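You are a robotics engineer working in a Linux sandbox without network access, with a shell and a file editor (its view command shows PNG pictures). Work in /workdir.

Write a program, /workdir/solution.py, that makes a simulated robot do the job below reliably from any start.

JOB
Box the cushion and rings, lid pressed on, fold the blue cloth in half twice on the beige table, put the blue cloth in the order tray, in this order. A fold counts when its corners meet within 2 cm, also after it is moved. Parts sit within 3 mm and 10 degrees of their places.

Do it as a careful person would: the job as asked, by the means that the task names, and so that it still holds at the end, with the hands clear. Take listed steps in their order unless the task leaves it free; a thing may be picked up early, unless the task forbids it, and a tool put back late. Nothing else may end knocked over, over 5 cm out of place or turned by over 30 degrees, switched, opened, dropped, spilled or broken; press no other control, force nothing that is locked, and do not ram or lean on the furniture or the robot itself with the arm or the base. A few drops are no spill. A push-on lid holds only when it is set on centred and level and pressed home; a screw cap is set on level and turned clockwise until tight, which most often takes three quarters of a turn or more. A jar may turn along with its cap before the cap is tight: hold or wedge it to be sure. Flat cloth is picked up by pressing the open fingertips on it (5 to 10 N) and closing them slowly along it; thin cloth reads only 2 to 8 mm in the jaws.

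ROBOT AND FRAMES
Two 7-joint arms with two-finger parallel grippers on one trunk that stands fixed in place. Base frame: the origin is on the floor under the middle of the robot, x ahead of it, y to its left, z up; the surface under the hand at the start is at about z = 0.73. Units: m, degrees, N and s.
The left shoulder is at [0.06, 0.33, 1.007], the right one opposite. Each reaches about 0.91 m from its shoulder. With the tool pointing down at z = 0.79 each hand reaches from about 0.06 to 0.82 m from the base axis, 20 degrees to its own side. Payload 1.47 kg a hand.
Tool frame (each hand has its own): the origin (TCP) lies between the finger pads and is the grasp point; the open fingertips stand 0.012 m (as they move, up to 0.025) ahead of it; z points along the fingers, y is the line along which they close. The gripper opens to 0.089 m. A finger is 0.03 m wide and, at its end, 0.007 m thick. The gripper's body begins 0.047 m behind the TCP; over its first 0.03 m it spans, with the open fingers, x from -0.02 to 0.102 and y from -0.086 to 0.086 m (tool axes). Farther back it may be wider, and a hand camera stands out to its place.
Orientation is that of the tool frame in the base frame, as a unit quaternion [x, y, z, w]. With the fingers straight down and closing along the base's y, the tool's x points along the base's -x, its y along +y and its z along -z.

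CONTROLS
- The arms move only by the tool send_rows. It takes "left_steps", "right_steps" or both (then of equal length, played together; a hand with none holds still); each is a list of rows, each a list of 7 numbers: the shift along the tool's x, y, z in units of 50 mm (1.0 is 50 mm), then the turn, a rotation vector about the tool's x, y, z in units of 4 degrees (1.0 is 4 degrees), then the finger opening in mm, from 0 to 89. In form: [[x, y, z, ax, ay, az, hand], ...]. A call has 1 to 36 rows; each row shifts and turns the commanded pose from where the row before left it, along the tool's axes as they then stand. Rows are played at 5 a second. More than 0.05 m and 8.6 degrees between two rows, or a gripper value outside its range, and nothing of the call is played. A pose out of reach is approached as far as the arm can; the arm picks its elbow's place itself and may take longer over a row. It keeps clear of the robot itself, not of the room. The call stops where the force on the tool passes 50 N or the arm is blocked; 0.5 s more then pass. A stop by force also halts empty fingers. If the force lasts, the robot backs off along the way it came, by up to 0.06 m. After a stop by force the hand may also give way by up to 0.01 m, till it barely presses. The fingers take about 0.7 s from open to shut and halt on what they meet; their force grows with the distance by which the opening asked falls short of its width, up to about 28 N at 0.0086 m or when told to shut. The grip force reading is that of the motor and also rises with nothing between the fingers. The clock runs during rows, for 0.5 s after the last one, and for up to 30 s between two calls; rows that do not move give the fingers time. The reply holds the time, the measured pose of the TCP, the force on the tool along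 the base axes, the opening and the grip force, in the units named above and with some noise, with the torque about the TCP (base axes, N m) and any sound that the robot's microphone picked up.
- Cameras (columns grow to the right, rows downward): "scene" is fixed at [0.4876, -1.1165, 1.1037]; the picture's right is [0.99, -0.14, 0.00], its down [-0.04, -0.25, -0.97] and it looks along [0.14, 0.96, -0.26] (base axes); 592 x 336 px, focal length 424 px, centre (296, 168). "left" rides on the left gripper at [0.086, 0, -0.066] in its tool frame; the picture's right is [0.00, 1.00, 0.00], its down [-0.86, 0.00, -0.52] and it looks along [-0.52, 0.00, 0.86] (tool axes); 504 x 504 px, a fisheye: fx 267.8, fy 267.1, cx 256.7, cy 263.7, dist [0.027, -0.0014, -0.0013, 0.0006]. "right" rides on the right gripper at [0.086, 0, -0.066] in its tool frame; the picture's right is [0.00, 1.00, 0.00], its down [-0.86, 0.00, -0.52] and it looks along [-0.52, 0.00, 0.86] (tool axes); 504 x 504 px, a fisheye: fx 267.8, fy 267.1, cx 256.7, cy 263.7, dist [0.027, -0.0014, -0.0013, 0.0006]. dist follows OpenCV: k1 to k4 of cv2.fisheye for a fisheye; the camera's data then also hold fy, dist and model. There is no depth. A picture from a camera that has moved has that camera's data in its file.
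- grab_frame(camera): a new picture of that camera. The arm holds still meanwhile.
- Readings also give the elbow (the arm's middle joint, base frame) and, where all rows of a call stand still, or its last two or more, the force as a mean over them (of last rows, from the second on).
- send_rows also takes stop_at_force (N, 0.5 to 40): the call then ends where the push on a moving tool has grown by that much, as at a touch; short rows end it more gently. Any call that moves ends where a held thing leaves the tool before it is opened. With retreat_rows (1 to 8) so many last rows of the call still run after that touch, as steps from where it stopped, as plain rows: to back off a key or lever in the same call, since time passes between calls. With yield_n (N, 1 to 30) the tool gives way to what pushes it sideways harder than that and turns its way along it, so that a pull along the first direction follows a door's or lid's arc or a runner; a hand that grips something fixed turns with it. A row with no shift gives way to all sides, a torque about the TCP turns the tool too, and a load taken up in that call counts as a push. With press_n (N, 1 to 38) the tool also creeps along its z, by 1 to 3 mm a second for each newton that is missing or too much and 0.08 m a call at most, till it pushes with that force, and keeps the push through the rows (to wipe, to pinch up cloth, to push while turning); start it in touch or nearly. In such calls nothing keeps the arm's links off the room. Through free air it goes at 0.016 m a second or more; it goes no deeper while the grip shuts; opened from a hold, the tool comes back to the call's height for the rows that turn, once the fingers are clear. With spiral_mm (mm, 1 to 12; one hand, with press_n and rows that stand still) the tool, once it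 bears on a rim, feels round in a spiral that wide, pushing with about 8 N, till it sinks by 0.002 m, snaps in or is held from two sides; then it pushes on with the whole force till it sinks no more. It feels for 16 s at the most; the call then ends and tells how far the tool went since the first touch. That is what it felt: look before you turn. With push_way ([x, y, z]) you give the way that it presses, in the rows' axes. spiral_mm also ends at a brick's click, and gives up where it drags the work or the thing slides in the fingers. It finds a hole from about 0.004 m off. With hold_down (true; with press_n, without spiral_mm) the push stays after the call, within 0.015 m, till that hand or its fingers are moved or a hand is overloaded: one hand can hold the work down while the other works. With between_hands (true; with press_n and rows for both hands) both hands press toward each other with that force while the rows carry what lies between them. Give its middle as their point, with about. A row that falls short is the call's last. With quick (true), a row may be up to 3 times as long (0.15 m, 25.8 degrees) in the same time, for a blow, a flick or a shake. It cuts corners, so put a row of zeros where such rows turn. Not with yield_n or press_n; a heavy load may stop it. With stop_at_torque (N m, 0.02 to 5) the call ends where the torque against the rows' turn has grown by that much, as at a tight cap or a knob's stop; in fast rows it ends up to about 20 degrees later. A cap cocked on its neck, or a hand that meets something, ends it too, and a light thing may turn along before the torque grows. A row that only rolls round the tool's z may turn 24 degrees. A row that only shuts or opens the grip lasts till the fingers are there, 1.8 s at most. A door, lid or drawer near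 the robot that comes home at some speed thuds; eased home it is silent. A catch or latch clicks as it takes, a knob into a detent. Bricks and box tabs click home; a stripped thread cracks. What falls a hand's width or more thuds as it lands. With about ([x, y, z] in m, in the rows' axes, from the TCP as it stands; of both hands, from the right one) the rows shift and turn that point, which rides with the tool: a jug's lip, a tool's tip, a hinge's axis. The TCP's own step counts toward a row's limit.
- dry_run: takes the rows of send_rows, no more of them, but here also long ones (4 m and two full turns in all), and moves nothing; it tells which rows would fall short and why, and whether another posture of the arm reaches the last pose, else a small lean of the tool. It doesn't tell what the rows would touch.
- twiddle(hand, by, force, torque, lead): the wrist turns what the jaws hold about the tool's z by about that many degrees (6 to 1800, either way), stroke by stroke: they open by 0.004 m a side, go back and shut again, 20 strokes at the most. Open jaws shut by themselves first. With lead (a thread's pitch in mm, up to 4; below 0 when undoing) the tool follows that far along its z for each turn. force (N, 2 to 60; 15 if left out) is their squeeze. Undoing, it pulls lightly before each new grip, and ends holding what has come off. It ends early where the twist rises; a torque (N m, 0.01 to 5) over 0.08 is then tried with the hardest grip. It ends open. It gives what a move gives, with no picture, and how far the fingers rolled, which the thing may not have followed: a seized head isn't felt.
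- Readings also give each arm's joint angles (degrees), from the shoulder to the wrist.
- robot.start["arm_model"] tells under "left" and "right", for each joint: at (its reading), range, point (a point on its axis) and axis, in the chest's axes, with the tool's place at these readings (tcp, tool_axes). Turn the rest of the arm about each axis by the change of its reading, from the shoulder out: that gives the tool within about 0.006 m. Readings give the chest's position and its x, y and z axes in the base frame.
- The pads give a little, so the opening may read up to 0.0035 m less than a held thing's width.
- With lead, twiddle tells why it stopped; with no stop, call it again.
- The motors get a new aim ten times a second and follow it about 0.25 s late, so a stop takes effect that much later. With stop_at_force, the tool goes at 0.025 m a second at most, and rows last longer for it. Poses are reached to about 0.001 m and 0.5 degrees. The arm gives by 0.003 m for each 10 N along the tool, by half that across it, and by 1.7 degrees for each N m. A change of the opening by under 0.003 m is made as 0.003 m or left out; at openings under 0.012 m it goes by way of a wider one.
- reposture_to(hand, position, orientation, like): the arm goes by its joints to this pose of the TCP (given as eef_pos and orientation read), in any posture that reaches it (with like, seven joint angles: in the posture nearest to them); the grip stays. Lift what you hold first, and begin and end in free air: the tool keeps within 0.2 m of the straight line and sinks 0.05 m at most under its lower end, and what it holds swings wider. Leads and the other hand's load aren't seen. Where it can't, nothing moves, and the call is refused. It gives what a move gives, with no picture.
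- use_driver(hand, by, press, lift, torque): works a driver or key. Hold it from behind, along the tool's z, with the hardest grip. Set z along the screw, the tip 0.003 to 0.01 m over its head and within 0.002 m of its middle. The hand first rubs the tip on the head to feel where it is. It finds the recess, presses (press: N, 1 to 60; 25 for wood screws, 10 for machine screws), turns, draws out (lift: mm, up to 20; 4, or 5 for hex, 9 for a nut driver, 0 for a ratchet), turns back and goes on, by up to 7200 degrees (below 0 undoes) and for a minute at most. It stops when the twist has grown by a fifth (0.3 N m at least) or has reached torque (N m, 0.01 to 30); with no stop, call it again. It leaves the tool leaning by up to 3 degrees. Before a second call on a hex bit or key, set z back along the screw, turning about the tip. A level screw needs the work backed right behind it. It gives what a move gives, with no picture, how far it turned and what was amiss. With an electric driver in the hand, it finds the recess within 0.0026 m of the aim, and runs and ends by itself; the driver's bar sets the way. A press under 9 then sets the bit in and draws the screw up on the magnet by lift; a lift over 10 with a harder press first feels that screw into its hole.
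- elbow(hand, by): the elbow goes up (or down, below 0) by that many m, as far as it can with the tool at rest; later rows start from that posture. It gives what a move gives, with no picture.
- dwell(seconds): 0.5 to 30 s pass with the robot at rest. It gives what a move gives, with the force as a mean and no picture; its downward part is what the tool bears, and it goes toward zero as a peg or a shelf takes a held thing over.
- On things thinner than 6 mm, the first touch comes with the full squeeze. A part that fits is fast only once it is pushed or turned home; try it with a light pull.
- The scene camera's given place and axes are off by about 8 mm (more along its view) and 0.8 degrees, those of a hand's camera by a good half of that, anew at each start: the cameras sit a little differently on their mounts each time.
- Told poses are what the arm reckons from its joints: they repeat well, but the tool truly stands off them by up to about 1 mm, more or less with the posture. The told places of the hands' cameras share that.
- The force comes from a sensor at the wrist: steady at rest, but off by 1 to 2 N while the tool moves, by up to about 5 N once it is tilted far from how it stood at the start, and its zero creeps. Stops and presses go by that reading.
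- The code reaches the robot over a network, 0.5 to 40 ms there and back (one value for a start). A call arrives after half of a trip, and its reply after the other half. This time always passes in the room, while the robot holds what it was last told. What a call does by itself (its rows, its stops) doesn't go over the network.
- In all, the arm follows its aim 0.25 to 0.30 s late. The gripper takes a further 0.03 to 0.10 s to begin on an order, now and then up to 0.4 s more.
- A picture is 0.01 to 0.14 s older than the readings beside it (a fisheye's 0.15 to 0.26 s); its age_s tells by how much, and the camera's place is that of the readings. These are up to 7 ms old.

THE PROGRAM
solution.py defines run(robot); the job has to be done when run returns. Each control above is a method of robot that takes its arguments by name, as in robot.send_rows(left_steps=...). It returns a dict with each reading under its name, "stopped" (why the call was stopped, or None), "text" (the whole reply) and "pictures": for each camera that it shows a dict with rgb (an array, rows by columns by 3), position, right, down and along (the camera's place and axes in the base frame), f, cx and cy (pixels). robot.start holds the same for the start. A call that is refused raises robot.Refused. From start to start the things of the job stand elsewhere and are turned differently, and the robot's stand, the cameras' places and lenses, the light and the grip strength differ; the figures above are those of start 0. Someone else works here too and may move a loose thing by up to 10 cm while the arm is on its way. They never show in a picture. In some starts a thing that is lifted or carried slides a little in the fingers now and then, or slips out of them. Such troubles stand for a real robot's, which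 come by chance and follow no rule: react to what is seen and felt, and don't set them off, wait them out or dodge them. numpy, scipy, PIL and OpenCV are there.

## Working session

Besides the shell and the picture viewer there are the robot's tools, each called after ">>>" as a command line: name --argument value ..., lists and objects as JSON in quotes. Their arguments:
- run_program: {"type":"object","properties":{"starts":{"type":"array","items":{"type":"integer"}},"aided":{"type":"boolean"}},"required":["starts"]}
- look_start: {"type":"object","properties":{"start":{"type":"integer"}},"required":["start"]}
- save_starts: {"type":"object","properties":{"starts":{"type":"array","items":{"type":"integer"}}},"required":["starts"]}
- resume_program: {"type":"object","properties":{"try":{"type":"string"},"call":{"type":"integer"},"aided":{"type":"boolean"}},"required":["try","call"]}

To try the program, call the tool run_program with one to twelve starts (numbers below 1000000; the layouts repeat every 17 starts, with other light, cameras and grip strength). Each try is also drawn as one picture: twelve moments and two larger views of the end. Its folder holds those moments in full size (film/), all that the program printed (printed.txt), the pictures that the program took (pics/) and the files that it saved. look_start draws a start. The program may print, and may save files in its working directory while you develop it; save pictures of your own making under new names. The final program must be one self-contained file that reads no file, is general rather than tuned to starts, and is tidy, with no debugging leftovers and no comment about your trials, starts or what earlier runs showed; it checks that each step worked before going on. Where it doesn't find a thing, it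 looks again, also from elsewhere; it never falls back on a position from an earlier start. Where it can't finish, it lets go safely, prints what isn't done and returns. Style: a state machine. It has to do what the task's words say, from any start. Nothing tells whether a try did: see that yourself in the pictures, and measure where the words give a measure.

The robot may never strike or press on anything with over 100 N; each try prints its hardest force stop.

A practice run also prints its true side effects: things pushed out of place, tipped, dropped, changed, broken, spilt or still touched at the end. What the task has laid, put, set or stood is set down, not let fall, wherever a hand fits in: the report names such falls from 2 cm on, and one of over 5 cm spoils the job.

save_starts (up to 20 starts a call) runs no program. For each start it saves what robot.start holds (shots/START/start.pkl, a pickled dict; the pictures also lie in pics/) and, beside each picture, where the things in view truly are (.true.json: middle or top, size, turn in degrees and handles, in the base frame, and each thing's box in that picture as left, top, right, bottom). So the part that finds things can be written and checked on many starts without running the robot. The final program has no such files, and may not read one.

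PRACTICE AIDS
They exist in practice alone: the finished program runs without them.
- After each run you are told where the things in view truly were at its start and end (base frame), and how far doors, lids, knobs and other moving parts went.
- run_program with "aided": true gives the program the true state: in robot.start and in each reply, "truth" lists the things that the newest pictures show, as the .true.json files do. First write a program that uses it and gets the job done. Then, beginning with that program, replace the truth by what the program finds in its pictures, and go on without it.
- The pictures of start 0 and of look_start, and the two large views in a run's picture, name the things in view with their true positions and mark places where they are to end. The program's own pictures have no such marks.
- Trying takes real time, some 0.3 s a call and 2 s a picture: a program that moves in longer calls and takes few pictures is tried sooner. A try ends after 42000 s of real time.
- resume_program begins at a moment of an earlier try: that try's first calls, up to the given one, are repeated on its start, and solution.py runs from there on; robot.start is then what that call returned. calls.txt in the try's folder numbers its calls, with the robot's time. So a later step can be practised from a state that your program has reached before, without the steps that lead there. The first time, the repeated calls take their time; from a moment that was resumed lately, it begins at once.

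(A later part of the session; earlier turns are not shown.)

```bash
cd /workdir && ls && ls dev && wc -l dev/{motion,camera,parts,outline,cell,boxing,folding,job}.py
```

```text
__pycache__
an1.py
an2.py
at.py
build.sh
cl.py
close.py
cv.py
dev
e.py
ed.py
enh.py
enh2.py
f1.py
held.py
lb.py
lb2.py
mont.py
pics
rec.py
runs
sh2.sh
shots
show.sh
solution.py
start0
sum.py
sumlog.sh
tops.py
tops2.py
v
var.sh
a1.py
a2.py
a3.py
a4.py
a5.py
a6.py
base0.py
boxing.py
c1.py
c2.py
c3.py
camera.py
cell.py
clothvis.py
ctx.py
dbg.py
e1.py
e2.py
e3.py
e4.py
e5.py
e6.py
e7.py
e7lib.py
e8.py
folding.py
folding_067.py
folding_old.py
folding_v3.py
folding_v4.py
folding_v5.py
full.py
job.py
m1.py
m2.py
m3.py
m4.py
m5.py
m6.py
mkctx.py
mlib.py
motion.py
n1.py
old_folding_029.txt
outline.py
p1.py
p2.py
p3.py
p4.py
p5.py
p6.py
p7.py
parts.py
q1.py
q10.py
q11.py
q12.py
q13.py
q14.py
q15.py
q16.py
q17.py
q18.py
q19.py
q2.py
q20.py
q21.py
q22.py
q3.py
q4.py
q5.py
q6.py
q7.py
q8.py
q9.py
qlib.py
r1.py
spy.py
spyc.py
t_all.py
t_bias.py
t_board.py
t_c13.py
t_c2.py
t_cal.py
t_cal2.py
t_col.py
t_fit.py
t_flat.py
t_hull.py
t_j.py
t_lay.py
t_out.py
t_pin.py
t_quad.py
t_r13.py
t_spot.py
t_tray.py
t_turn.py
var.py
  235 dev/motion.py
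  146 dev/camera.py
  310 dev/parts.py
  154 dev/outline.py
   40 dev/cell.py
  460 dev/boxing.py
  619 dev/folding.py
   63 dev/job.py
 2027 total
```

```bash
cd /workdir && cat dev/folding.py
```

```text
# --------------------------------------------------------------------------
# Spreading, folding and delivering the cloth
# --------------------------------------------------------------------------

def leaning(hand, tips, yaw, way, most, farthest):
    """The pose with the shut fingertips at a point, leaning one way only as far as the reach needs."""
    for degrees in range(0, most + 1, 2):
        pose = tilted(tips, yaw, way, degrees)
        if in_reach(hand, pose, farthest):
            return pose
    return None


def slanted(pose, way, degrees):
    """A pose turned about its shut fingertips, so that the fingers slant more towards a heading."""
    turned = Pose(pose.p, pose.yaw, pose.lean + np.radians(degrees) * np.cross(-UP, at(direction(way), 0)))
    return turned.shifted(tip_reach(0) * (pose.R - turned.R)[:, 2])


def tilted(tips, yaw, way, degrees):
    """The pose with the shut fingertips at a point and the fingers slanting towards a heading."""
    return slanted(Pose(tips + tip_reach(0) * UP, yaw), way, degrees)


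def reaching(hand, tips, yaw):
    outward = heading(np.asarray(tips)[:2] - SHOULDER[hand])
    pose = leaning(hand, tips, yaw, outward, 70, 0.615)
    if pose is None:
        raise Trouble(f"the {hand} hand cannot reach its place")
    return pose


def pinching(hand, tips, yaw):
    """Like reaching, but with both fingertips at one height wherever that can be done."""
    outward = heading(np.asarray(tips)[:2] - SHOULDER[hand])
    return leaning(hand, tips, yaw, nearest_angle(yaw, outward, 180), 20, 0.63) or reaching(hand, tips, yaw)


def spaced(poses):
    """The hands' poses, with the left hand leaning outward where the wrists would be too near each other."""
    if len(poses) == 1:
        return poses
    across = (poses["right"].p - poses["left"].p)[:2]
    return {**poses, "left": slanted(poses["left"], heading(across),
                                     np.interp(np.linalg.norm(across), [0.11, 0.17], [16, 0]))}


def cant(opening, thickness):
    """The slant at which one fingertip stands on cloth of this thickness and the other on the table."""
    return np.degrees(np.arcsin(thickness / (max(opening, 13) / 1000 + 0.007)))


def curve(*points):
    """A dozen points along the Bezier curve with these four control points."""
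    u = np.linspace(0, 1, 13)[1:, None]
    return np.hstack([(1 - u) ** 3, 3 * u * (1 - u) ** 2, 3 * u ** 2 * (1 - u), u ** 3]) @ np.array(points)


class Grip:
    """A place where a hand pinches up a pleat, and the heading of that pleat into the cloth."""

    def __init__(self, xy, inward):
        self.xy, self.inward = np.asarray(xy, float), float(inward)

    @classmethod
    def near(cls, point, inward, inset):
        return cls(point + inset * inward, heading(inward))


class Folding:
    """Both hands' work on the cloth."""

    CLEAR_Z = TABLE_Z + 0.11
    ASIDE = Pose((0.42, 0.37, 1.03), 180)
    SIDE = {"left": 1, "right": -1}
    LAYER = 0.0027
    PRESSED_LAYER = 0.0013
    FLAP = 0.03
    INSET = 0.028
    BITE = 0.044

    def __init__(self, cell):
        self.cell, self.rig = cell, cell.rig
        self.held = {}
        self.opening = 40
        self.lane = None
        self.outline = None
        self.openings = 0
        self.folds = 0
        self.open_way = None
        self.calibrated = self.smoothed = self.pleats_far = False

    # ---- looking ----

    def tips(self, hand):
        pose = self.rig.pose(hand)
        return pose.p + tip_reach(0) * pose.R[:, 2]

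    def go(self, paths, **options):
        for hand in paths:
            self.rig.lift_elbow(hand)
        if not self.rig.follow(paths, **options):
            raise Trouble(self.rig.reading["stopped"] or "a hand cannot reach its place")

    def withdraw(self, goals, **options):
        """Takes empty hands up and over to these poses."""
        for hand in goals:
            self.cell.rise(hand)
        for _ in range(2):
            for hand in goals:
                self.rig.lift_elbow(hand)
            arrived = self.rig.follow({hand: [goal] for hand, goal in goals.items()}, **options)
            for hand in goals:
                if self.rig.pose(hand).p[2] > 0.95:
                    self.rig.unwind(hand)
            if arrived:
                return
        raise Trouble("a hand cannot reach its place")

    def find_tray(self):
        """Finds the tray with the left hand's camera; gives the view that shows it."""
        places = [self.cell.tray.middle] if self.cell.tray else []
        for x, y in places + [(0.45, 0.36), (0.53, 0.40), (0.38, 0.28), (0.55, 0.22)]:
            self.withdraw({"left": reaching("left", (x - 0.02, y - 0.02, 1.01), 180), "right": Cell.PARK["right"]},
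                          jaw=60, rest=2)
            view = self.cell.look("left")
            tray = spot_tray(view, Grid(view.p, 0.36, 0.0015))
            if tray:
                self.cell.tray = tray
                return view
        raise Trouble("the tray was not found")

    def observe(self):
        """The cloth's outline, from over the lane, or from over the tray if it lies there."""
        over = self.lane + (0.16, 0)
        for shift in ((0, 0), (0.12, 0), (0, -0.18), (-0.05, 0.1)):
            goals = {"right": reaching("right", at(over + (-0.02, -0.08) + shift, 1.0), 180)}
            self.withdraw(goals if self.held else {**goals, "left": self.ASIDE}, rest=2)
            outline = Outline(self.cell.look(), over)
            if not self.held and (not outline.found or self.cell.tray.distance(outline.centre) < 0):
                outline = Outline(self.find_tray(), self.cell.tray.middle)
            if outline.found:
                return outline
        raise Trouble("the cloth was not found")

    def sight(self, corners, z):
        """Takes each hand's camera over a corner, given as a guess and its outward heading, and finds it."""
        poses = {hand: reaching(hand, at(xy - 0.055 * direction(outward), TABLE_Z + 0.07),
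                                nearest_angle(outward + 180, mid_yaw(hand, xy)))
                 for hand, (xy, outward) in corners.items()}
        self.withdraw(poses, jaw=20, rest=2)
        views = {hand: self.cell.look(hand) for hand in corners}
        found = {hand: close_corner(views[hand], *corners[hand], z) for hand in corners}
        if any(xy is None for xy in found.values()):
            raise Trouble("a corner of the cloth does not show clearly")
        return found

    def calibrate(self, corner, outward):
        """Finds the left camera's mounting error by looking at a flat corner from all round."""
        views, sightings, z = [], [], TABLE_Z + 0.003
        for yaw, height in ((90, 0.07), (150, 0.13), (210, 0.07), (270, 0.07), (270, 0.13)):
            self.go({"left": [reaching("left", at(corner + 0.05 * direction(yaw), TABLE_Z + height), yaw)]}, jaw=20, rest=2)
            view = self.cell.look("left")
            found = close_corner(view, corner, outward, z)
            if found is not None:
                views.append(view)
                sightings.append(found)
        if len(views) < 4:
            raise Trouble("the left camera could not be calibrated")
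        self.cell.mounts["left"], self.calibrated = mount_from_point(views, sightings, z), True

    # ---- handling ----

    def wrist_yaw(self, hand, grip, turn):
        """Of the two yaws that fit a grip, the one that leaves the wrist more room for a turn."""
        middle = mid_yaw(hand, grip.xy)
        yaws = [nearest_angle(grip.inward + side, middle) for side in (0, 180)]
        return min(yaws, key=lambda yaw: max(abs(yaw - middle), abs(yaw + turn - middle)))

    def stroke(self, jaws, ways, force, thickness=0.0):
        """Takes the jaws through these openings with the fingertips pressed down.

        Where a hand has a way, one finger goes that way and the other stays, on cloth of this thickness.
        """
        rows = {}
        for hand, way in ways.items():
            start, first, poses = self.rig.pose(hand), self.rig.jaw[hand], []
            for jaw in jaws:
                pose = start.shifted((tip_reach(first / 1000) - tip_reach(jaw / 1000)) * start.R[:, 2])
                if way is not None:
                    pose = slanted(pose, way, cant(jaw, thickness) - cant(first, thickness))
                    pose = pose.shifted(abs(jaw - first) / 2000 * at(direction(way), 0))
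                poses.append(pose)
            rows[hand] = [[*row[:6], jaw] for row, jaw in zip(self.rig.rows(hand, poses), jaws)]
        self.rig.send(rows, press_n=force)

    def touch(self, poses, force):
        """Lowers the fingertips to these poses, or till they touch, and presses."""
        for hand, pose in poses.items():
            sink = tip_reach(0) - tip_reach(self.rig.jaw[hand] / 1000)
            self.rig.move(hand, pose.shifted(-sink * UP), step=0.012, stop_at_force=0.6 * force)
        self.rig.press(poses, force, 3)

    def pinch(self, places, yaws, opening, force=10, sweep=None, thickness=0.0):
        """Presses the open fingertips evenly down and draws them together, or sweeps one towards the other."""
        rig, self.opening = self.rig, opening
        above = spaced({hand: reaching(hand, at(xy, self.CLEAR_Z), yaws[hand]) for hand, xy in places.items()})
        down = spaced({hand: slanted(pinching(hand, at(xy, TABLE_Z + 0.001), yaws[hand]), sweep or 0,
                                     cant(opening, thickness)) for hand, xy in places.items()})
        self.go({hand: [above[hand], down[hand].shifted(0.03 * UP)] for hand in places}, jaw=opening)
        self.touch(down, force)
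        if sweep is None:
            rig.press(places, force, 4, yield_n=1)
        self.stroke([*np.linspace(opening, 13, round((opening - 13) / 4) + 1)[1:], 0, 0],
                    dict.fromkeys(places, sweep), force, thickness)
        self.held.update(dict.fromkeys(places, 0.0))
        self.go({hand: [rig.pose(hand).shifted(0.015 * UP)] for hand in places}, step=0.008, rest=1)
        self.check_holds()

    def take_edge(self, points, way, layers, flap=FLAP):
        """Pins the cloth a flap's width inside these points of an edge, and pushes the flap up against the pin."""
        opening, yaws = flap + 0.01, self.square_yaws(dict.fromkeys(points, way))
        self.pinch({hand: xy + (flap - opening / 2) * direction(way) for hand, xy in points.items()},
                   yaws, 1000 * opening, 12, way, layers * self.PRESSED_LAYER)

    def take_pleats(self, grips, turns, opening=40):
        yaws = {hand: self.wrist_yaw(hand, grip, turns[hand]) for hand, grip in grips.items()}
        self.pinch({hand: grip.xy for hand, grip in grips.items()}, yaws, opening)
        self.held.update({hand: yaws[hand] - grip.inward for hand, grip in grips.items()})

    def check_holds(self):
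        if not all(self.rig.width(hand) > 0.0015 for hand in self.held):
            raise Trouble("the cloth is not between the fingers")

    def let_go(self, hands):
        """Lowers the pleats to the table and strokes them open."""
        rig = self.rig
        for hand in hands:
            rig.move(hand, rig.pose(hand).shifted((TABLE_Z - 0.004 - self.tips(hand)[2]) * UP),
                     step=0.005, stop_at_force=2.5)
            rig.move(hand, rig.pose(hand).shifted(0.002 * UP))
        rig.set_jaws(hands, 13)
        self.stroke(np.linspace(13, min(self.opening + 12, 70), 8)[1:], dict.fromkeys(hands), 5)
        for hand in hands:
            del self.held[hand]
        self.lift_off(hands)

    def yaws_for(self, inwards):
        """The yaws at which the held pleats point these ways, as far as the wrists turn."""
        yaws = {}
        for hand, inward in inwards.items():
            now, middle = self.rig.pose(hand).yaw, mid_yaw(hand, self.lane + (0.2, 0))
            yaws[hand] = np.clip(nearest_angle(inward + self.held[hand], now), middle - 150, middle + 150)
        return yaws

    def stance(self, middle, z, span, across, yaws):
        """Both hands' poses at the ends of a level line, or the one hand's at its middle."""
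        return {hand: reaching(hand, at(middle + self.SIDE[hand] * span / 2 * direction(across), z), yaw)
                for hand, yaw in yaws.items()}

    def play(self, stances, **options):
        self.go({hand: [spaced(stance)[hand] for stance in stances] for hand in stances[0]}, **options)

    def hang(self, middle, length, yaws):
        """Lifts the cloth clear of the table and takes it to a place; gives the hands' span."""
        tips = [self.tips(hand)[:2] for hand in sorted(yaws)]
        start, line = np.mean(tips, axis=0), tips[0] - tips[-1]
        span, across = np.linalg.norm(line), nearest_angle(heading(line), 90)
        now = {hand: self.rig.pose(hand).yaw for hand in yaws}
        self.play([self.stance(start + share * (middle - start),
                               TABLE_Z + np.interp(share, [0, 0.5], [0.4 * length, length + 0.045]),
                               span, across + share * (90 - across),
                               {hand: now[hand] + share * (yaws[hand] - now[hand]) for hand in yaws})
                   for share in np.linspace(0, 1, 7)], step=0.035, rest=3)
        self.check_holds()
        return span

    def stretch(self, middle, span, yaws):
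        """Draws the hands apart till the cloth between them is taut; gives their span."""
        z = self.tips("left")[2]

        def tension():
            return (self.rig.force("right") - self.rig.force("left"))[1] / 2

        for _ in range(12):
            before, span = tension(), span + 0.01
            self.play([self.stance(middle, z, span, 90, yaws)], rest=3)
            self.check_holds()
            if tension() > before + 0.4:
                break
        return span - 0.005

    def lay(self, end, way, length, inwards):
        """Hangs the cloth up over the lane and trails it down, the hands moving one way to an end."""
        yaws, ahead, run = self.yaws_for(inwards), direction(way), length + 0.09
        self.smoothed = False
        over = np.maximum(end - run * ahead, (self.lane[0] + 0.1, -1))
        span = self.hang(over, length, yaws)
        if len(yaws) == 2:
            span = self.stretch(over, span, yaws)
        track = ((run, length + 0.045), (run, length + 0.015), (run - 0.07, length - 0.025), (0.025, 0.018), (0, 0.014))
        self.play([self.stance(end - to_go * ahead, TABLE_Z + height, span, 90, yaws) for to_go, height in track],
                  step=0.028)
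        self.check_holds()

    def faces_out(self, grips):
        """Whether the cloth, held by these corners, has to be trailed away from the robot."""
        left = grips["left"].xy if "left" in grips else self.tips("left")[:2]
        return bool(direction(grips["right"].inward - 90) @ (left - grips["right"].xy) > 0)

    def spread(self, grips):
        """Hangs the cloth by two neighbouring corners and trails it out flat."""
        outward = self.faces_out(grips)
< truncated lines 316-353 >
....pleats_far else "smooth"
        return "turn out" if self.outline.cover > 0.62 and self.outline.hems() else "draw out"

    def draw_out(self):
        """Hangs the cloth by a corner and trails it out along its diagonal."""
        outline, tips = self.outline, self.outline.rim[::3]
        way = heading(SHOULDER["left"] - outline.centre) if self.open_way is None else self.open_way
        grips = (Grip.near(tip, outline.inward(tip), 0.03) for tip in tips[np.argsort(-tips @ direction(way))])
        grip = next((grip for grip in grips if abs(self.cell.tray.distance(grip.xy)) > 0.035), None)
        if grip is None:
            raise Trouble("the tray's rim is in the fingers' way")
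        self.open_way, self.openings = None, 0
        self.withdraw({"right": Cell.PARK["right"]})
        self.take_pleats({"left": grip}, {"left": nearest_angle(-40, grip.inward) - grip.inward}, 34)
        self.lay(self.lane + (0.01, 0.13), 140, 0.385, {"left": -40})
        return "open"

    def open_out(self):
        """With one corner in the left hand, takes a neighbouring corner, or brings one to light."""
        if not self.held:
            return "size up"
        outline, held = self.observe(), self.tips("left")[:2]
        self.check_holds()
        neighbours = [corner for corner in outline.corners
                      if corner.clean and 0.245 < np.linalg.norm(corner.p - held) < 0.31
                      and max(leg.way @ unit(held - corner.p) for leg in corner.legs) > 0.95]
        if neighbours:
            corner = max(neighbours, key=lambda corner: min(leg.length for leg in corner.legs))
            self.spread({"right": Grip.near(corner.p, corner.inward, 0.028)})
            return "size up"
        self.openings += 1
        tail = outline.farthest(held)
        if self.openings > 2 or np.linalg.norm(tail - held) < 0.25:
            self.open_way = heading(tail - held)
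            self.let_go(["left"])
            return "size up"
        ring = outline.rim[np.abs(np.linalg.norm(outline.rim - tail, axis=1) - 0.095) < 0.002]
        point = ring[np.argmax(np.linalg.norm(ring - held, axis=1))]
        grip = Grip.near(point, outline.inward(point, 0.03), 0.02)
        turn = nearest_angle(90 - heading(held - grip.xy), 0)
        self.take_pleats({"right": grip}, {"right": turn})
        self.lay(self.lane + (0.02, -0.03), 180, 0.24, {"left": -75, "right": grip.inward + turn})
        self.let_go(["right"])
        return "open"

    def free_right_hand(self):
        """After a miss of the right hand alone, the left one keeps its corner."""
        if self.rig.width("left") > 0.0015 and self.tips("left")[2] < TABLE_Z + 0.03 and self.openings <= 3:
            self.openings += 0.5
            if "right" in self.held:
                self.let_go(["right"])
        else:
            self.free_hands()

    def turn_out(self):
        """Spreads the cloth anew by the two corners of a side that lies straight."""
        def awkward(grips):
            """Grows with the hands' lean, with a cloth laid away from the robot, and with crossed arms."""
            leans = [np.linalg.norm(pinching(hand, at(grip.xy, TABLE_Z), grip.inward).lean) for hand, grip in grips.items()]
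            return sum(leans) + 0.15 * self.faces_out(grips) + 5 * max(0, grips["right"].xy[1] - grips["left"].xy[1])

        choices = [{hand: Grip.near(corner.p, corner.inward, 0.028) for hand, corner in zip(hands, hem)}
                   for hem in self.outline.hems() for hands in (("right", "left"), ("left", "right"))]
        self.spread(min(choices, key=awkward))
        return "size up"

    def square_yaws(self, ways):
        """Yaws at which the jaws close along these headings, with the cameras clear of each other."""
        return {hand: nearest_angle(way + 90, 180 + 45 * self.SIDE[hand] if len(ways) == 2
                                    else self.rig.pose(hand).yaw, 180) for hand, way in ways.items()}

    def lift_off(self, hands):
        """Raises the fingers from the cloth, moving the jaws to shed a hem that clings to a tip."""
        rig = self.rig
        starts = {hand: rig.pose(hand) for hand in hands}
        rig.follow({hand: [start.shifted(0.025 * UP)] for hand, start in starts.items()}, step=0.013)
        rig.send({hand: [[0, 0, 0, 0, 0, 0, max(13, abs(rig.jaw[hand] - 40))]] * 3 for hand in hands})
        self.go({hand: [start.shifted(0.05 * UP)] for hand, start in starts.items()})

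    def iron(self, ends, ways, length=0.076, slant=5):
        """Pins the cloth with one finger while the other skims its top layer out to an edge."""
        rig, yaws = self.rig, self.square_yaws(ways)
        down = spaced({hand: tilted(at(end - (length + 0.002) * direction(ways[hand]), TABLE_Z + 0.001),
                                    yaws[hand], ways[hand], slant) for hand, end in ends.items()})
        self.go({hand: [rig.pose(hand).at_height(pose.p[2] + 0.05), pose.shifted(0.05 * UP)]
                 for hand, pose in down.items()}, jaw=13, step=0.03)
        self.touch(down, 4)
        self.stroke(np.linspace(13, 13 + 1000 * length, 11)[1:], ways, 4)
        self.lift_off(ends)

    def pat(self, places):
        """Presses the shut fingertips down at these places, to flatten a crease."""
        down = spaced({hand: reaching(hand, at(xy, TABLE_Z), self.rig.pose(hand).yaw) for hand, xy in places.items()})
        self.go({hand: [pose.shifted(0.04 * UP)] for hand, pose in down.items()}, jaw=0)
        self.touch(down, 12)
        self.lift_off(places)

    def slide(self, start, yaw, turn, goal):
        """Presses the left hand's open fingers on the cloth, and so turns and slides it on the table."""
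        def pose(xy, share):
            return pinching("left", at(xy, TABLE_Z + 0.001), yaw + share * turn)

        self.withdraw({"left": reaching("left", at(start, self.CLEAR_Z), yaw), "right": Cell.PARK["right"]}, jaw=89)
        self.go({"left": [pose(start, 0).shifted(0.02 * UP)]})
        self.touch({"left": pose(start, 0)}, 8)
        pressed = self.rig.pose("left").p[2] - pose(start, 0).p[2]
        path = [pose((goal[0], start[1]), 0.7), pose(goal, 1)]
        self.go({"left": [step.shifted(pressed * UP) for step in path]}, step=0.01, turn=4, rest=1, press_n=8)
        self.lift_off(["left"])

    def drop(self):
        """Opens the jaws and rises, for pleats that are held just over the table."""
        rig, hands = self.rig, list(self.held)
        rig.set_jaws(hands, 13)
        rig.set_jaws(hands, 36, 3)
        self.held.clear()
        self.go({hand: [rig.pose(hand).shifted(0.045 * UP)] for hand in hands}, step=0.02)

    def check_layers(self, hand, way):
        """Makes sure that no layer lies on the table behind the edge that this hand has lifted."""
        along = np.outer(np.linspace(-0.03, 0.04, 15), direction(self.rig.pose(hand).yaw))
        points = np.insert(self.tips(hand)[:2] - 0.026 * direction(way) + along, 2, TABLE_Z + 0.004, axis=1)
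        view = self.cell.look(hand)
        if view.sample(cloth_pixels(view), view.project(points[None])).mean() > 0.25:
            raise Trouble("a layer stayed behind")

    def put_back(self, edge, way):
        """Lays an edge down where it was taken from, and strokes it flat."""
        self.go({hand: [self.rig.pose(hand).shifted(at(xy + self.FLAP * direction(way), TABLE_Z + 0.018) - self.tips(hand))]
                 for hand, xy in edge.items()}, step=0.015)
        self.drop()
        self.iron(edge, dict.fromkeys(edge, way + 180))

    def fold(self, starts, ends, layers, allowance):
        """Takes an edge beside these corners, carries it over on to the opposite corners and strokes it flat.

        It is laid an allowance off them, for the way that the layers shift in the later steps.
        """
        way, z = heading(sum(ends[hand] - starts[hand] for hand in starts)), TABLE_Z + layers * self.LAYER
        ahead, inward = direction(way), {hand: direction(way + 90 * self.SIDE[hand]) for hand in starts}
        edge = {hand: xy + self.INSET * inward[hand] for hand, xy in starts.items()}
        yaws = self.square_yaws(dict.fromkeys(starts, way))

        def stance(hand, share, height):
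            goal = ends[hand] + allowance + self.INSET * inward[hand]
            tips = at(edge[hand] + share * (goal - edge[hand]) + (1 - 2 * share) * self.FLAP * ahead, TABLE_Z + height)
            return slanted(reaching(hand, tips, yaws[hand]), way + 180, share * 12)

        def carry(*track):
            self.play([{hand: stance(hand, *point) for hand in starts} for point in track], step=0.018, rest=2)
            self.check_holds()

        try:
            self.take_edge(edge, way, layers)
            carry((0.12, 0.05), (0.3, 0.09))
            self.check_layers("right", way)
        except Trouble:
            if self.held:
                self.put_back(edge, way)
            raise
        carry((0.5, 0.112), (0.72, 0.093))
        if layers == 1:
            for hand in starts:
                seen = close_corner(self.cell.look(hand), ends[hand], way - 45 * self.SIDE[hand], z)
                ends[hand] = ends[hand] if seen is None else seen
        carry((0.9, 0.052), (1, 0.028), (1, z - TABLE_Z + 0.012))
        self.drop()
        for aside in (0.034, 0.0)[layers - 1:]:
            self.iron({hand: xy + allowance + (self.INSET + aside) * inward[hand] for hand, xy in ends.items()},
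                      dict.fromkeys(ends, way))
        self.pat({hand: xy + 0.018 * inward[hand] - 0.02 * ahead for hand, xy in ends.items()})

    def smooth(self):
        """Strokes all four corners out."""
        quad, self.smoothed = Quad(self.outline), True
        for pair in ({"left": quad.corner(2), "right": quad.corner(1)}, {"left": quad.corner(3), "right": quad.corner(0)}):
            self.withdraw({hand: reaching(hand, at(xy - 0.04 * direction(outward), self.CLEAR_Z), 180 + 45 * self.SIDE[hand])
                           for hand, (xy, outward) in pair.items()}, jaw=13)
            self.iron({hand: xy for hand, (xy, _) in pair.items()}, {hand: outward for hand, (_, outward) in pair.items()}, slant=3)
        return "size up"

    def turn_over(self):
        """Turns the cloth over by its far edge, so that what is tucked under comes to lie on top."""
        quad = Quad(self.outline)
        way = heading(quad.middles[3] - quad.middles[1])
        self.take_edge({hand: quad.corners[k] + self.INSET * direction(way + 90 * self.SIDE[hand])
                        for hand, k in (("left", 2), ("right", 1))}, way, 1)
        self.lay(self.lane + (0.045, 0), 180, 0.265, {"left": 270, "right": 90})
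        self.pleats_far = False
        ends = {hand: self.tips(hand)[:2] + (-0.036, 0.015 * self.SIDE[hand]) for hand in self.held}
        self.drop()
        self.iron(ends, dict.fromkeys(ends, 180))
        return "size up"

    def first_fold(self):
        """Folds the far half of the cloth on to the near half."""
        quad, z = Quad(self.outline), TABLE_Z + 0.003
        if not self.calibrated:
            self.calibrate(*quad.corner(2))
        starts = self.sight({"left": quad.corner(2), "right": quad.corner(1)}, z)
        self.fold(starts, {"left": quad.corners[3], "right": quad.corners[0]}, 1, (0, 0.003))
        self.folds, self.open_way = 1, 225
        return "size up"

    def turn_strip(self):
        """Turns the strip to point away from the robot, with its open side to the right."""
        quad = Quad(self.outline)
        along = heading(quad.middles[2] - quad.middles[0])
        goal = self.lane + (0.16, np.clip(-self.lane[1], -0.05, 0.05))
        self.slide(quad.corners.mean(0), along + 90, 180 - along, goal)
        return "size up"

    def second_fold(self):
        """Folds the far half of the strip on to the near half."""
        quad, z = Quad(self.outline), TABLE_Z + 0.006
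        end, start = (self.sight({"right": quad.corner(k)}, z)["right"] for k in (0, 1))
        self.withdraw({hand: reaching(hand, at(quad.middles[1] + (0, 0.1 * side), self.CLEAR_Z), 180 + 90 * side)
                       for hand, side in self.SIDE.items()})
        self.fold({"left": quad.corners[2], "right": start}, {"left": quad.corners[3], "right": end}, 2, (0, 0.006))
        self.folds = 2
        return "size up"

    def face_tray(self, place):
        """Slides the folded cloth to a place with its open corner towards the tray; gives where that corner is."""
        quad = Quad(self.outline)
        outward = nearest_angle(quad.corner(np.argmax(quad.corners @ direction(self.open_way)))[1], self.open_way)
        self.slide(quad.corners.mean(0), 90 + max(outward - 90, 45), 90 - outward, place)
        self.open_way = 90
        return self.sight({"left": (place + (0, 0.11), 90)}, TABLE_Z + 0.008)["left"]

    def deliver(self):
        """Takes all four layers beside the open corner, so that they cannot shift there, and trails them into the tray."""
        self.find_tray()
        tray = self.cell.tray
        turn = min(nearest_angle(tray.yaw - 45, 28, 90), mid_yaw("left", tray.middle) + 165 - 315)
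        goal = tray.middle + (0.079 - self.BITE - 0.008) * direction(45 + turn) + (0.079 - self.INSET) * direction(135 + turn)
        corner = self.face_tray(np.array([min(goal[0] + 0.3 * np.tan(np.radians(turn / 2)), 0.6),
                                          tray.corners[:, 1].min() - 0.165]))
        edge = corner + self.INSET * direction(315)
        start = edge + self.BITE * direction(225)
        try:
            self.take_edge({"left": edge}, 225, 4, self.BITE)
            self.go({"left": [reaching("left", at(start + 0.01 * direction(225), TABLE_Z + 0.05), 315)]}, step=0.012, rest=2)
            self.check_layers("left", 225)
        except Trouble:
            if self.held:
                self.put_back({"left": edge}, 225)
            raise
        track = curve(start, start + (0, 0.1), goal - 0.1 * direction(90 + turn), goal)
        self.go({"left": [reaching("left", at(xy, TABLE_Z + np.interp(share, [0, 0.3, 0.7, 0.9, 1], [0.05, 0.075, 0.075, 0.045, 0.018])),
                                   315 + turn * min(1, share / 0.7))
                          for xy, share in zip(track, np.linspace(0, 1, 13)[1:])]}, step=0.018, rest=1)
        self.check_holds()
        self.drop()
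        self.open_way += turn
        edge = goal + (self.BITE + 0.008) * direction(45 + turn)
        self.iron({"left": edge}, {"left": 45 + turn})
        self.pat({"left": edge - 0.02 * direction(45 + turn) + 0.01 * direction(135 + turn)})
        return "inspect"

    def inspect(self):
        self.outline = Outline(self.find_tray(), self.cell.tray.middle)
        if not self.outline.found or self.cell.tray.distance(self.outline.rim).max() > -0.002 \
                or not Quad(self.outline).measures(0.153, 0.153, 0.025, 0.02):
            self.folds = 0
            raise Trouble("the cloth does not lie folded in the tray")
        return "done"
```

```bash
cd /workdir && sed -n 312,356p dev/folding.py; cat dev/job.py dev/cell.py; cat dev/full.py
```

```text
    def spread(self, grips):
        """Hangs the cloth by two neighbouring corners and trails it out flat."""
        outward = self.faces_out(grips)
        inwards = {"left": -135, "right": 135} if outward else {"left": -45, "right": 45}
        self.take_pleats(grips, {hand: nearest_angle(inwards[hand] - grip.inward, 0) for hand, grip in grips.items()})
        self.lay(self.lane + (0.31 if outward else 0.02, 0), 0 if outward else 180, 0.275, inwards)
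        self.let_go(["left", "right"])
        self.pleats_far = outward

    def free_hands(self):
        """Lays down whatever the hands still hold."""
        if self.held:
            self.let_go(list(self.held))

    # ---- states ----

    def find_lane(self):
        """Finds the near end of the free lane between the tray and the board."""
        cell = self.cell
        self.find_tray()
        left, right = cell.tray.corners[:, 1].min(), cell.board.corners[:, 1].max()
        self.lane = np.array([max(cell.table.corner[0] + 0.08, 0.33), min((left + right) / 2, left - 0.18)])
        return "size up"

    def size_up(self):
        """Checks what the last step made of the cloth, and chooses the next."""
        self.outline = self.observe()
        quad = Quad(self.outline)
        if self.folds == 2 and quad.measures(0.157, 0.157, 0.02):
            return "deliver"
        if self.folds == 1 and quad.measures(0.31, 0.155, 0.025):
            return "second fold"
        if self.folds == 1 and quad.measures(0.155, 0.31, 0.025):
            return "turn strip"
        if self.folds:
            self.folds = 0
            return "draw out"
        if quad.measures(0.309, 0.309, 0.013, 0.012) and not self.pleats_far:
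            return "first fold"
        if self.outline.cover > 0.85 and quad.measures(0.305, 0.305, 0.04, 0.06):
            return "turn over" if self.smoothed or self.pleats_far else "smooth"
        return "turn out" if self.outline.cover > 0.62 and self.outline.hems() else "draw out"

    def draw_out(self):


# --------------------------------------------------------------------------
# The state machine
# --------------------------------------------------------------------------

class State:
    """A step, how often it may be begun, and what frees the hands and follows when it fails."""

    def __init__(self, step, tries, recover, after_trouble=None):
        self.step, self.tries, self.recover, self.after_trouble = step, tries, recover, after_trouble


class Job:
    def __init__(self, robot):
        self.robot, self.cell = robot, Cell(robot)
        self.boxing, self.folding = boxing, folding = Boxing(self.cell), Folding(self.cell)
        self.states = {
            "survey": State(boxing.survey, 3, boxing.free_hand),
            "set box": State(boxing.set_box, 8, boxing.free_hand),
            "calibrate": State(boxing.calibrate, 4, boxing.free_hand),
            "cushion": State(boxing.put_cushion, 8, boxing.free_hand),
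            "ring": State(boxing.put_ring, 18, boxing.free_hand),
            "lid": State(boxing.put_lid, 8, boxing.free_hand),
            "press": State(boxing.press_lid, 6, boxing.free_hand),
            "lane": State(folding.find_lane, 3, folding.free_hands),
            "size up": State(folding.size_up, 150, folding.free_hands),
            "draw out": State(folding.draw_out, 30, folding.free_hands, "size up"),
            "open": State(folding.open_out, 120, folding.free_right_hand),
            "turn out": State(folding.turn_out, 14, folding.free_hands, "size up"),
            "smooth": State(folding.smooth, 14, folding.free_hands, "size up"),
            "turn over": State(folding.turn_over, 14, folding.free_hands, "size up"),
            "first fold": State(folding.first_fold, 14, folding.free_hands, "size up"),
            "turn strip": State(folding.turn_strip, 14, folding.free_hands, "size up"),
            "second fold": State(folding.second_fold, 14, folding.free_hands, "size up"),
            "deliver": State(folding.deliver, 14, folding.free_hands, "size up"),
            "inspect": State(folding.inspect, 8, folding.free_hands, "size up"),
        }

    def attempt(self, step):
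        """Runs a step; gives what it returns, or None if it failed."""
        try:
            return step()
        except (Trouble, self.robot.Refused) as trouble:
            print(f"  trouble: {trouble}")
            return None

    def run(self, name="survey"):
        while name != "done" and self.states[name].tries:
            state = self.states[name]
            state.tries -= 1
            print(name)
            following = self.attempt(state.step)
            if following is None:
                self.attempt(state.recover)
            name = following or state.after_trouble or name
        self.attempt(self.folding.free_hands)
        self.attempt(lambda: self.folding.withdraw(Cell.PARK))
        print("done" if name == "done" else f"not done: the step '{name}' and all that follows it")


def run(robot):
    Job(robot).run()


# --------------------------------------------------------------------------
# The work cell: the arms, their cameras and what stands fixed
# --------------------------------------------------------------------------

class Cell:
    TRAVEL_Z = TABLE_Z + 0.105
    PARK = {"left": Pose((0.40, 0.34, 1.03), 180), "right": Pose((0.42, -0.33, 1.03), 180)}

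    def __init__(self, robot):
        self.rig = Rig(robot)
        self.mounts = {hand: np.zeros(6) for hand in SHOULDER}
        self.table = Table()
        self.board = None
        self.tray = None

    def look(self, hand="right"):
        """A view from a hand's camera. The table's colour is known as the right one shows it."""
        return View(self.rig.picture(hand), self.mounts[hand], self.table,
                    self.table.colour if hand == "right" else None)

    def rise(self, hand):
        """Lifts an empty hand straight up to a safe height."""
        for _ in range(3):
            now = self.rig.pose(hand)
            if now.p[2] > self.TRAVEL_Z - 0.003 or self.rig.move(hand, now.at_height(self.TRAVEL_Z), step=0.02):
                return

    def travel(self, hand, goal, jaw=None):
        """Goes up to a safe height, across, and down to the goal."""
        now = self.rig.pose(hand)
        path = [now.at_height(self.TRAVEL_Z)] if now.p[2] < self.TRAVEL_Z - 0.003 else []
        path += [goal.at_height(self.TRAVEL_Z)] if goal.p[2] < self.TRAVEL_Z else []
        if not self.rig.move(hand, *path, goal, jaw=jaw, rest=2):
            raise Trouble(self.rig.reading["stopped"] or f"the {hand} hand cannot reach its place")

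    def look_from(self, pose):
        self.travel("right", pose)
        return self.look()
def capped(job,minutes):
    def wrap(st):
        f=st.step
        def g():
            if time.time()-T0>60*minutes:
                for s in job.states.values(): s.tries=0
                raise Trouble('time cap')
            return f()
        st.step=g
    for st in job.states.values(): wrap(st)
def shots(F,h,k,tag,views):
    xy,out=k; LAST['quiet']=True
    for i,(off,z) in enumerate(views):
        LAST['state']=tag+str(i)
        try:
            F.withdraw({h:reaching(h,at(xy+off*direction(out),TABLE_Z+z),nearest_angle(out+180,mid_yaw(h,xy)))},jaw=0,rest=2)
            close_corner(F.cell.look(h),xy,out,TABLE_Z+0.006)
        except Trouble as e: print('shot',e)
    LAST['state']=''; LAST['quiet']=False
def gaps(F):
    C=truth(F.rig); D=np.linalg.norm((C[:,None]-C[None])[...,:2],axis=2)
    return np.sort(D,1)[:,1].max(),D.max()
def extras(job):
    F=job.folding; su=job.states['size up'].step; ins=job.states['inspect'].step
    def size_up():
        n=su(); Q=Quad(F.outline)
        if n=='second fold':
            for k in (0,1): shots(F,'right',Q.corner(k),'strip',[(-0.01,0.11)])
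            if gaps(F)[0]>0.022: print('  trouble: TRUTH strip'); F.folds=0; F.outline=F.observe(); return 'draw out'
            F.outline=F.observe()
        if n=='deliver' and F.open_way==225:
            shots(F,'right',Q.corner(0),'square',[(-0.055,0.07),(-0.01,0.11),(0.02,0.18)])
            F.outline=F.observe()
            if gaps(F)[1]>0.021: print('  trouble: TRUTH square'); F.folds=0; return 'draw out'
        return n
    def inspect():
        try: r=ins()
        finally:
            if F.outline.found:
                Q=Quad(F.outline); shots(F,'left',Q.corner(np.argmax(Q.corners@direction(F.open_way))),'tray',[(-0.055,0.07),(-0.04,0.13)])
        if gaps(F)[1]>0.0205: F.folds=0; raise Trouble('TRUTH tray')
        return r
    job.states['size up'].step=size_up; job.states['inspect'].step=inspect
def run(robot):
    sys.stdout=open('log.txt','w',1)
    job=Job(robot); extras(job); capped(job,90)
    try: job.run()
    finally: finish()
```

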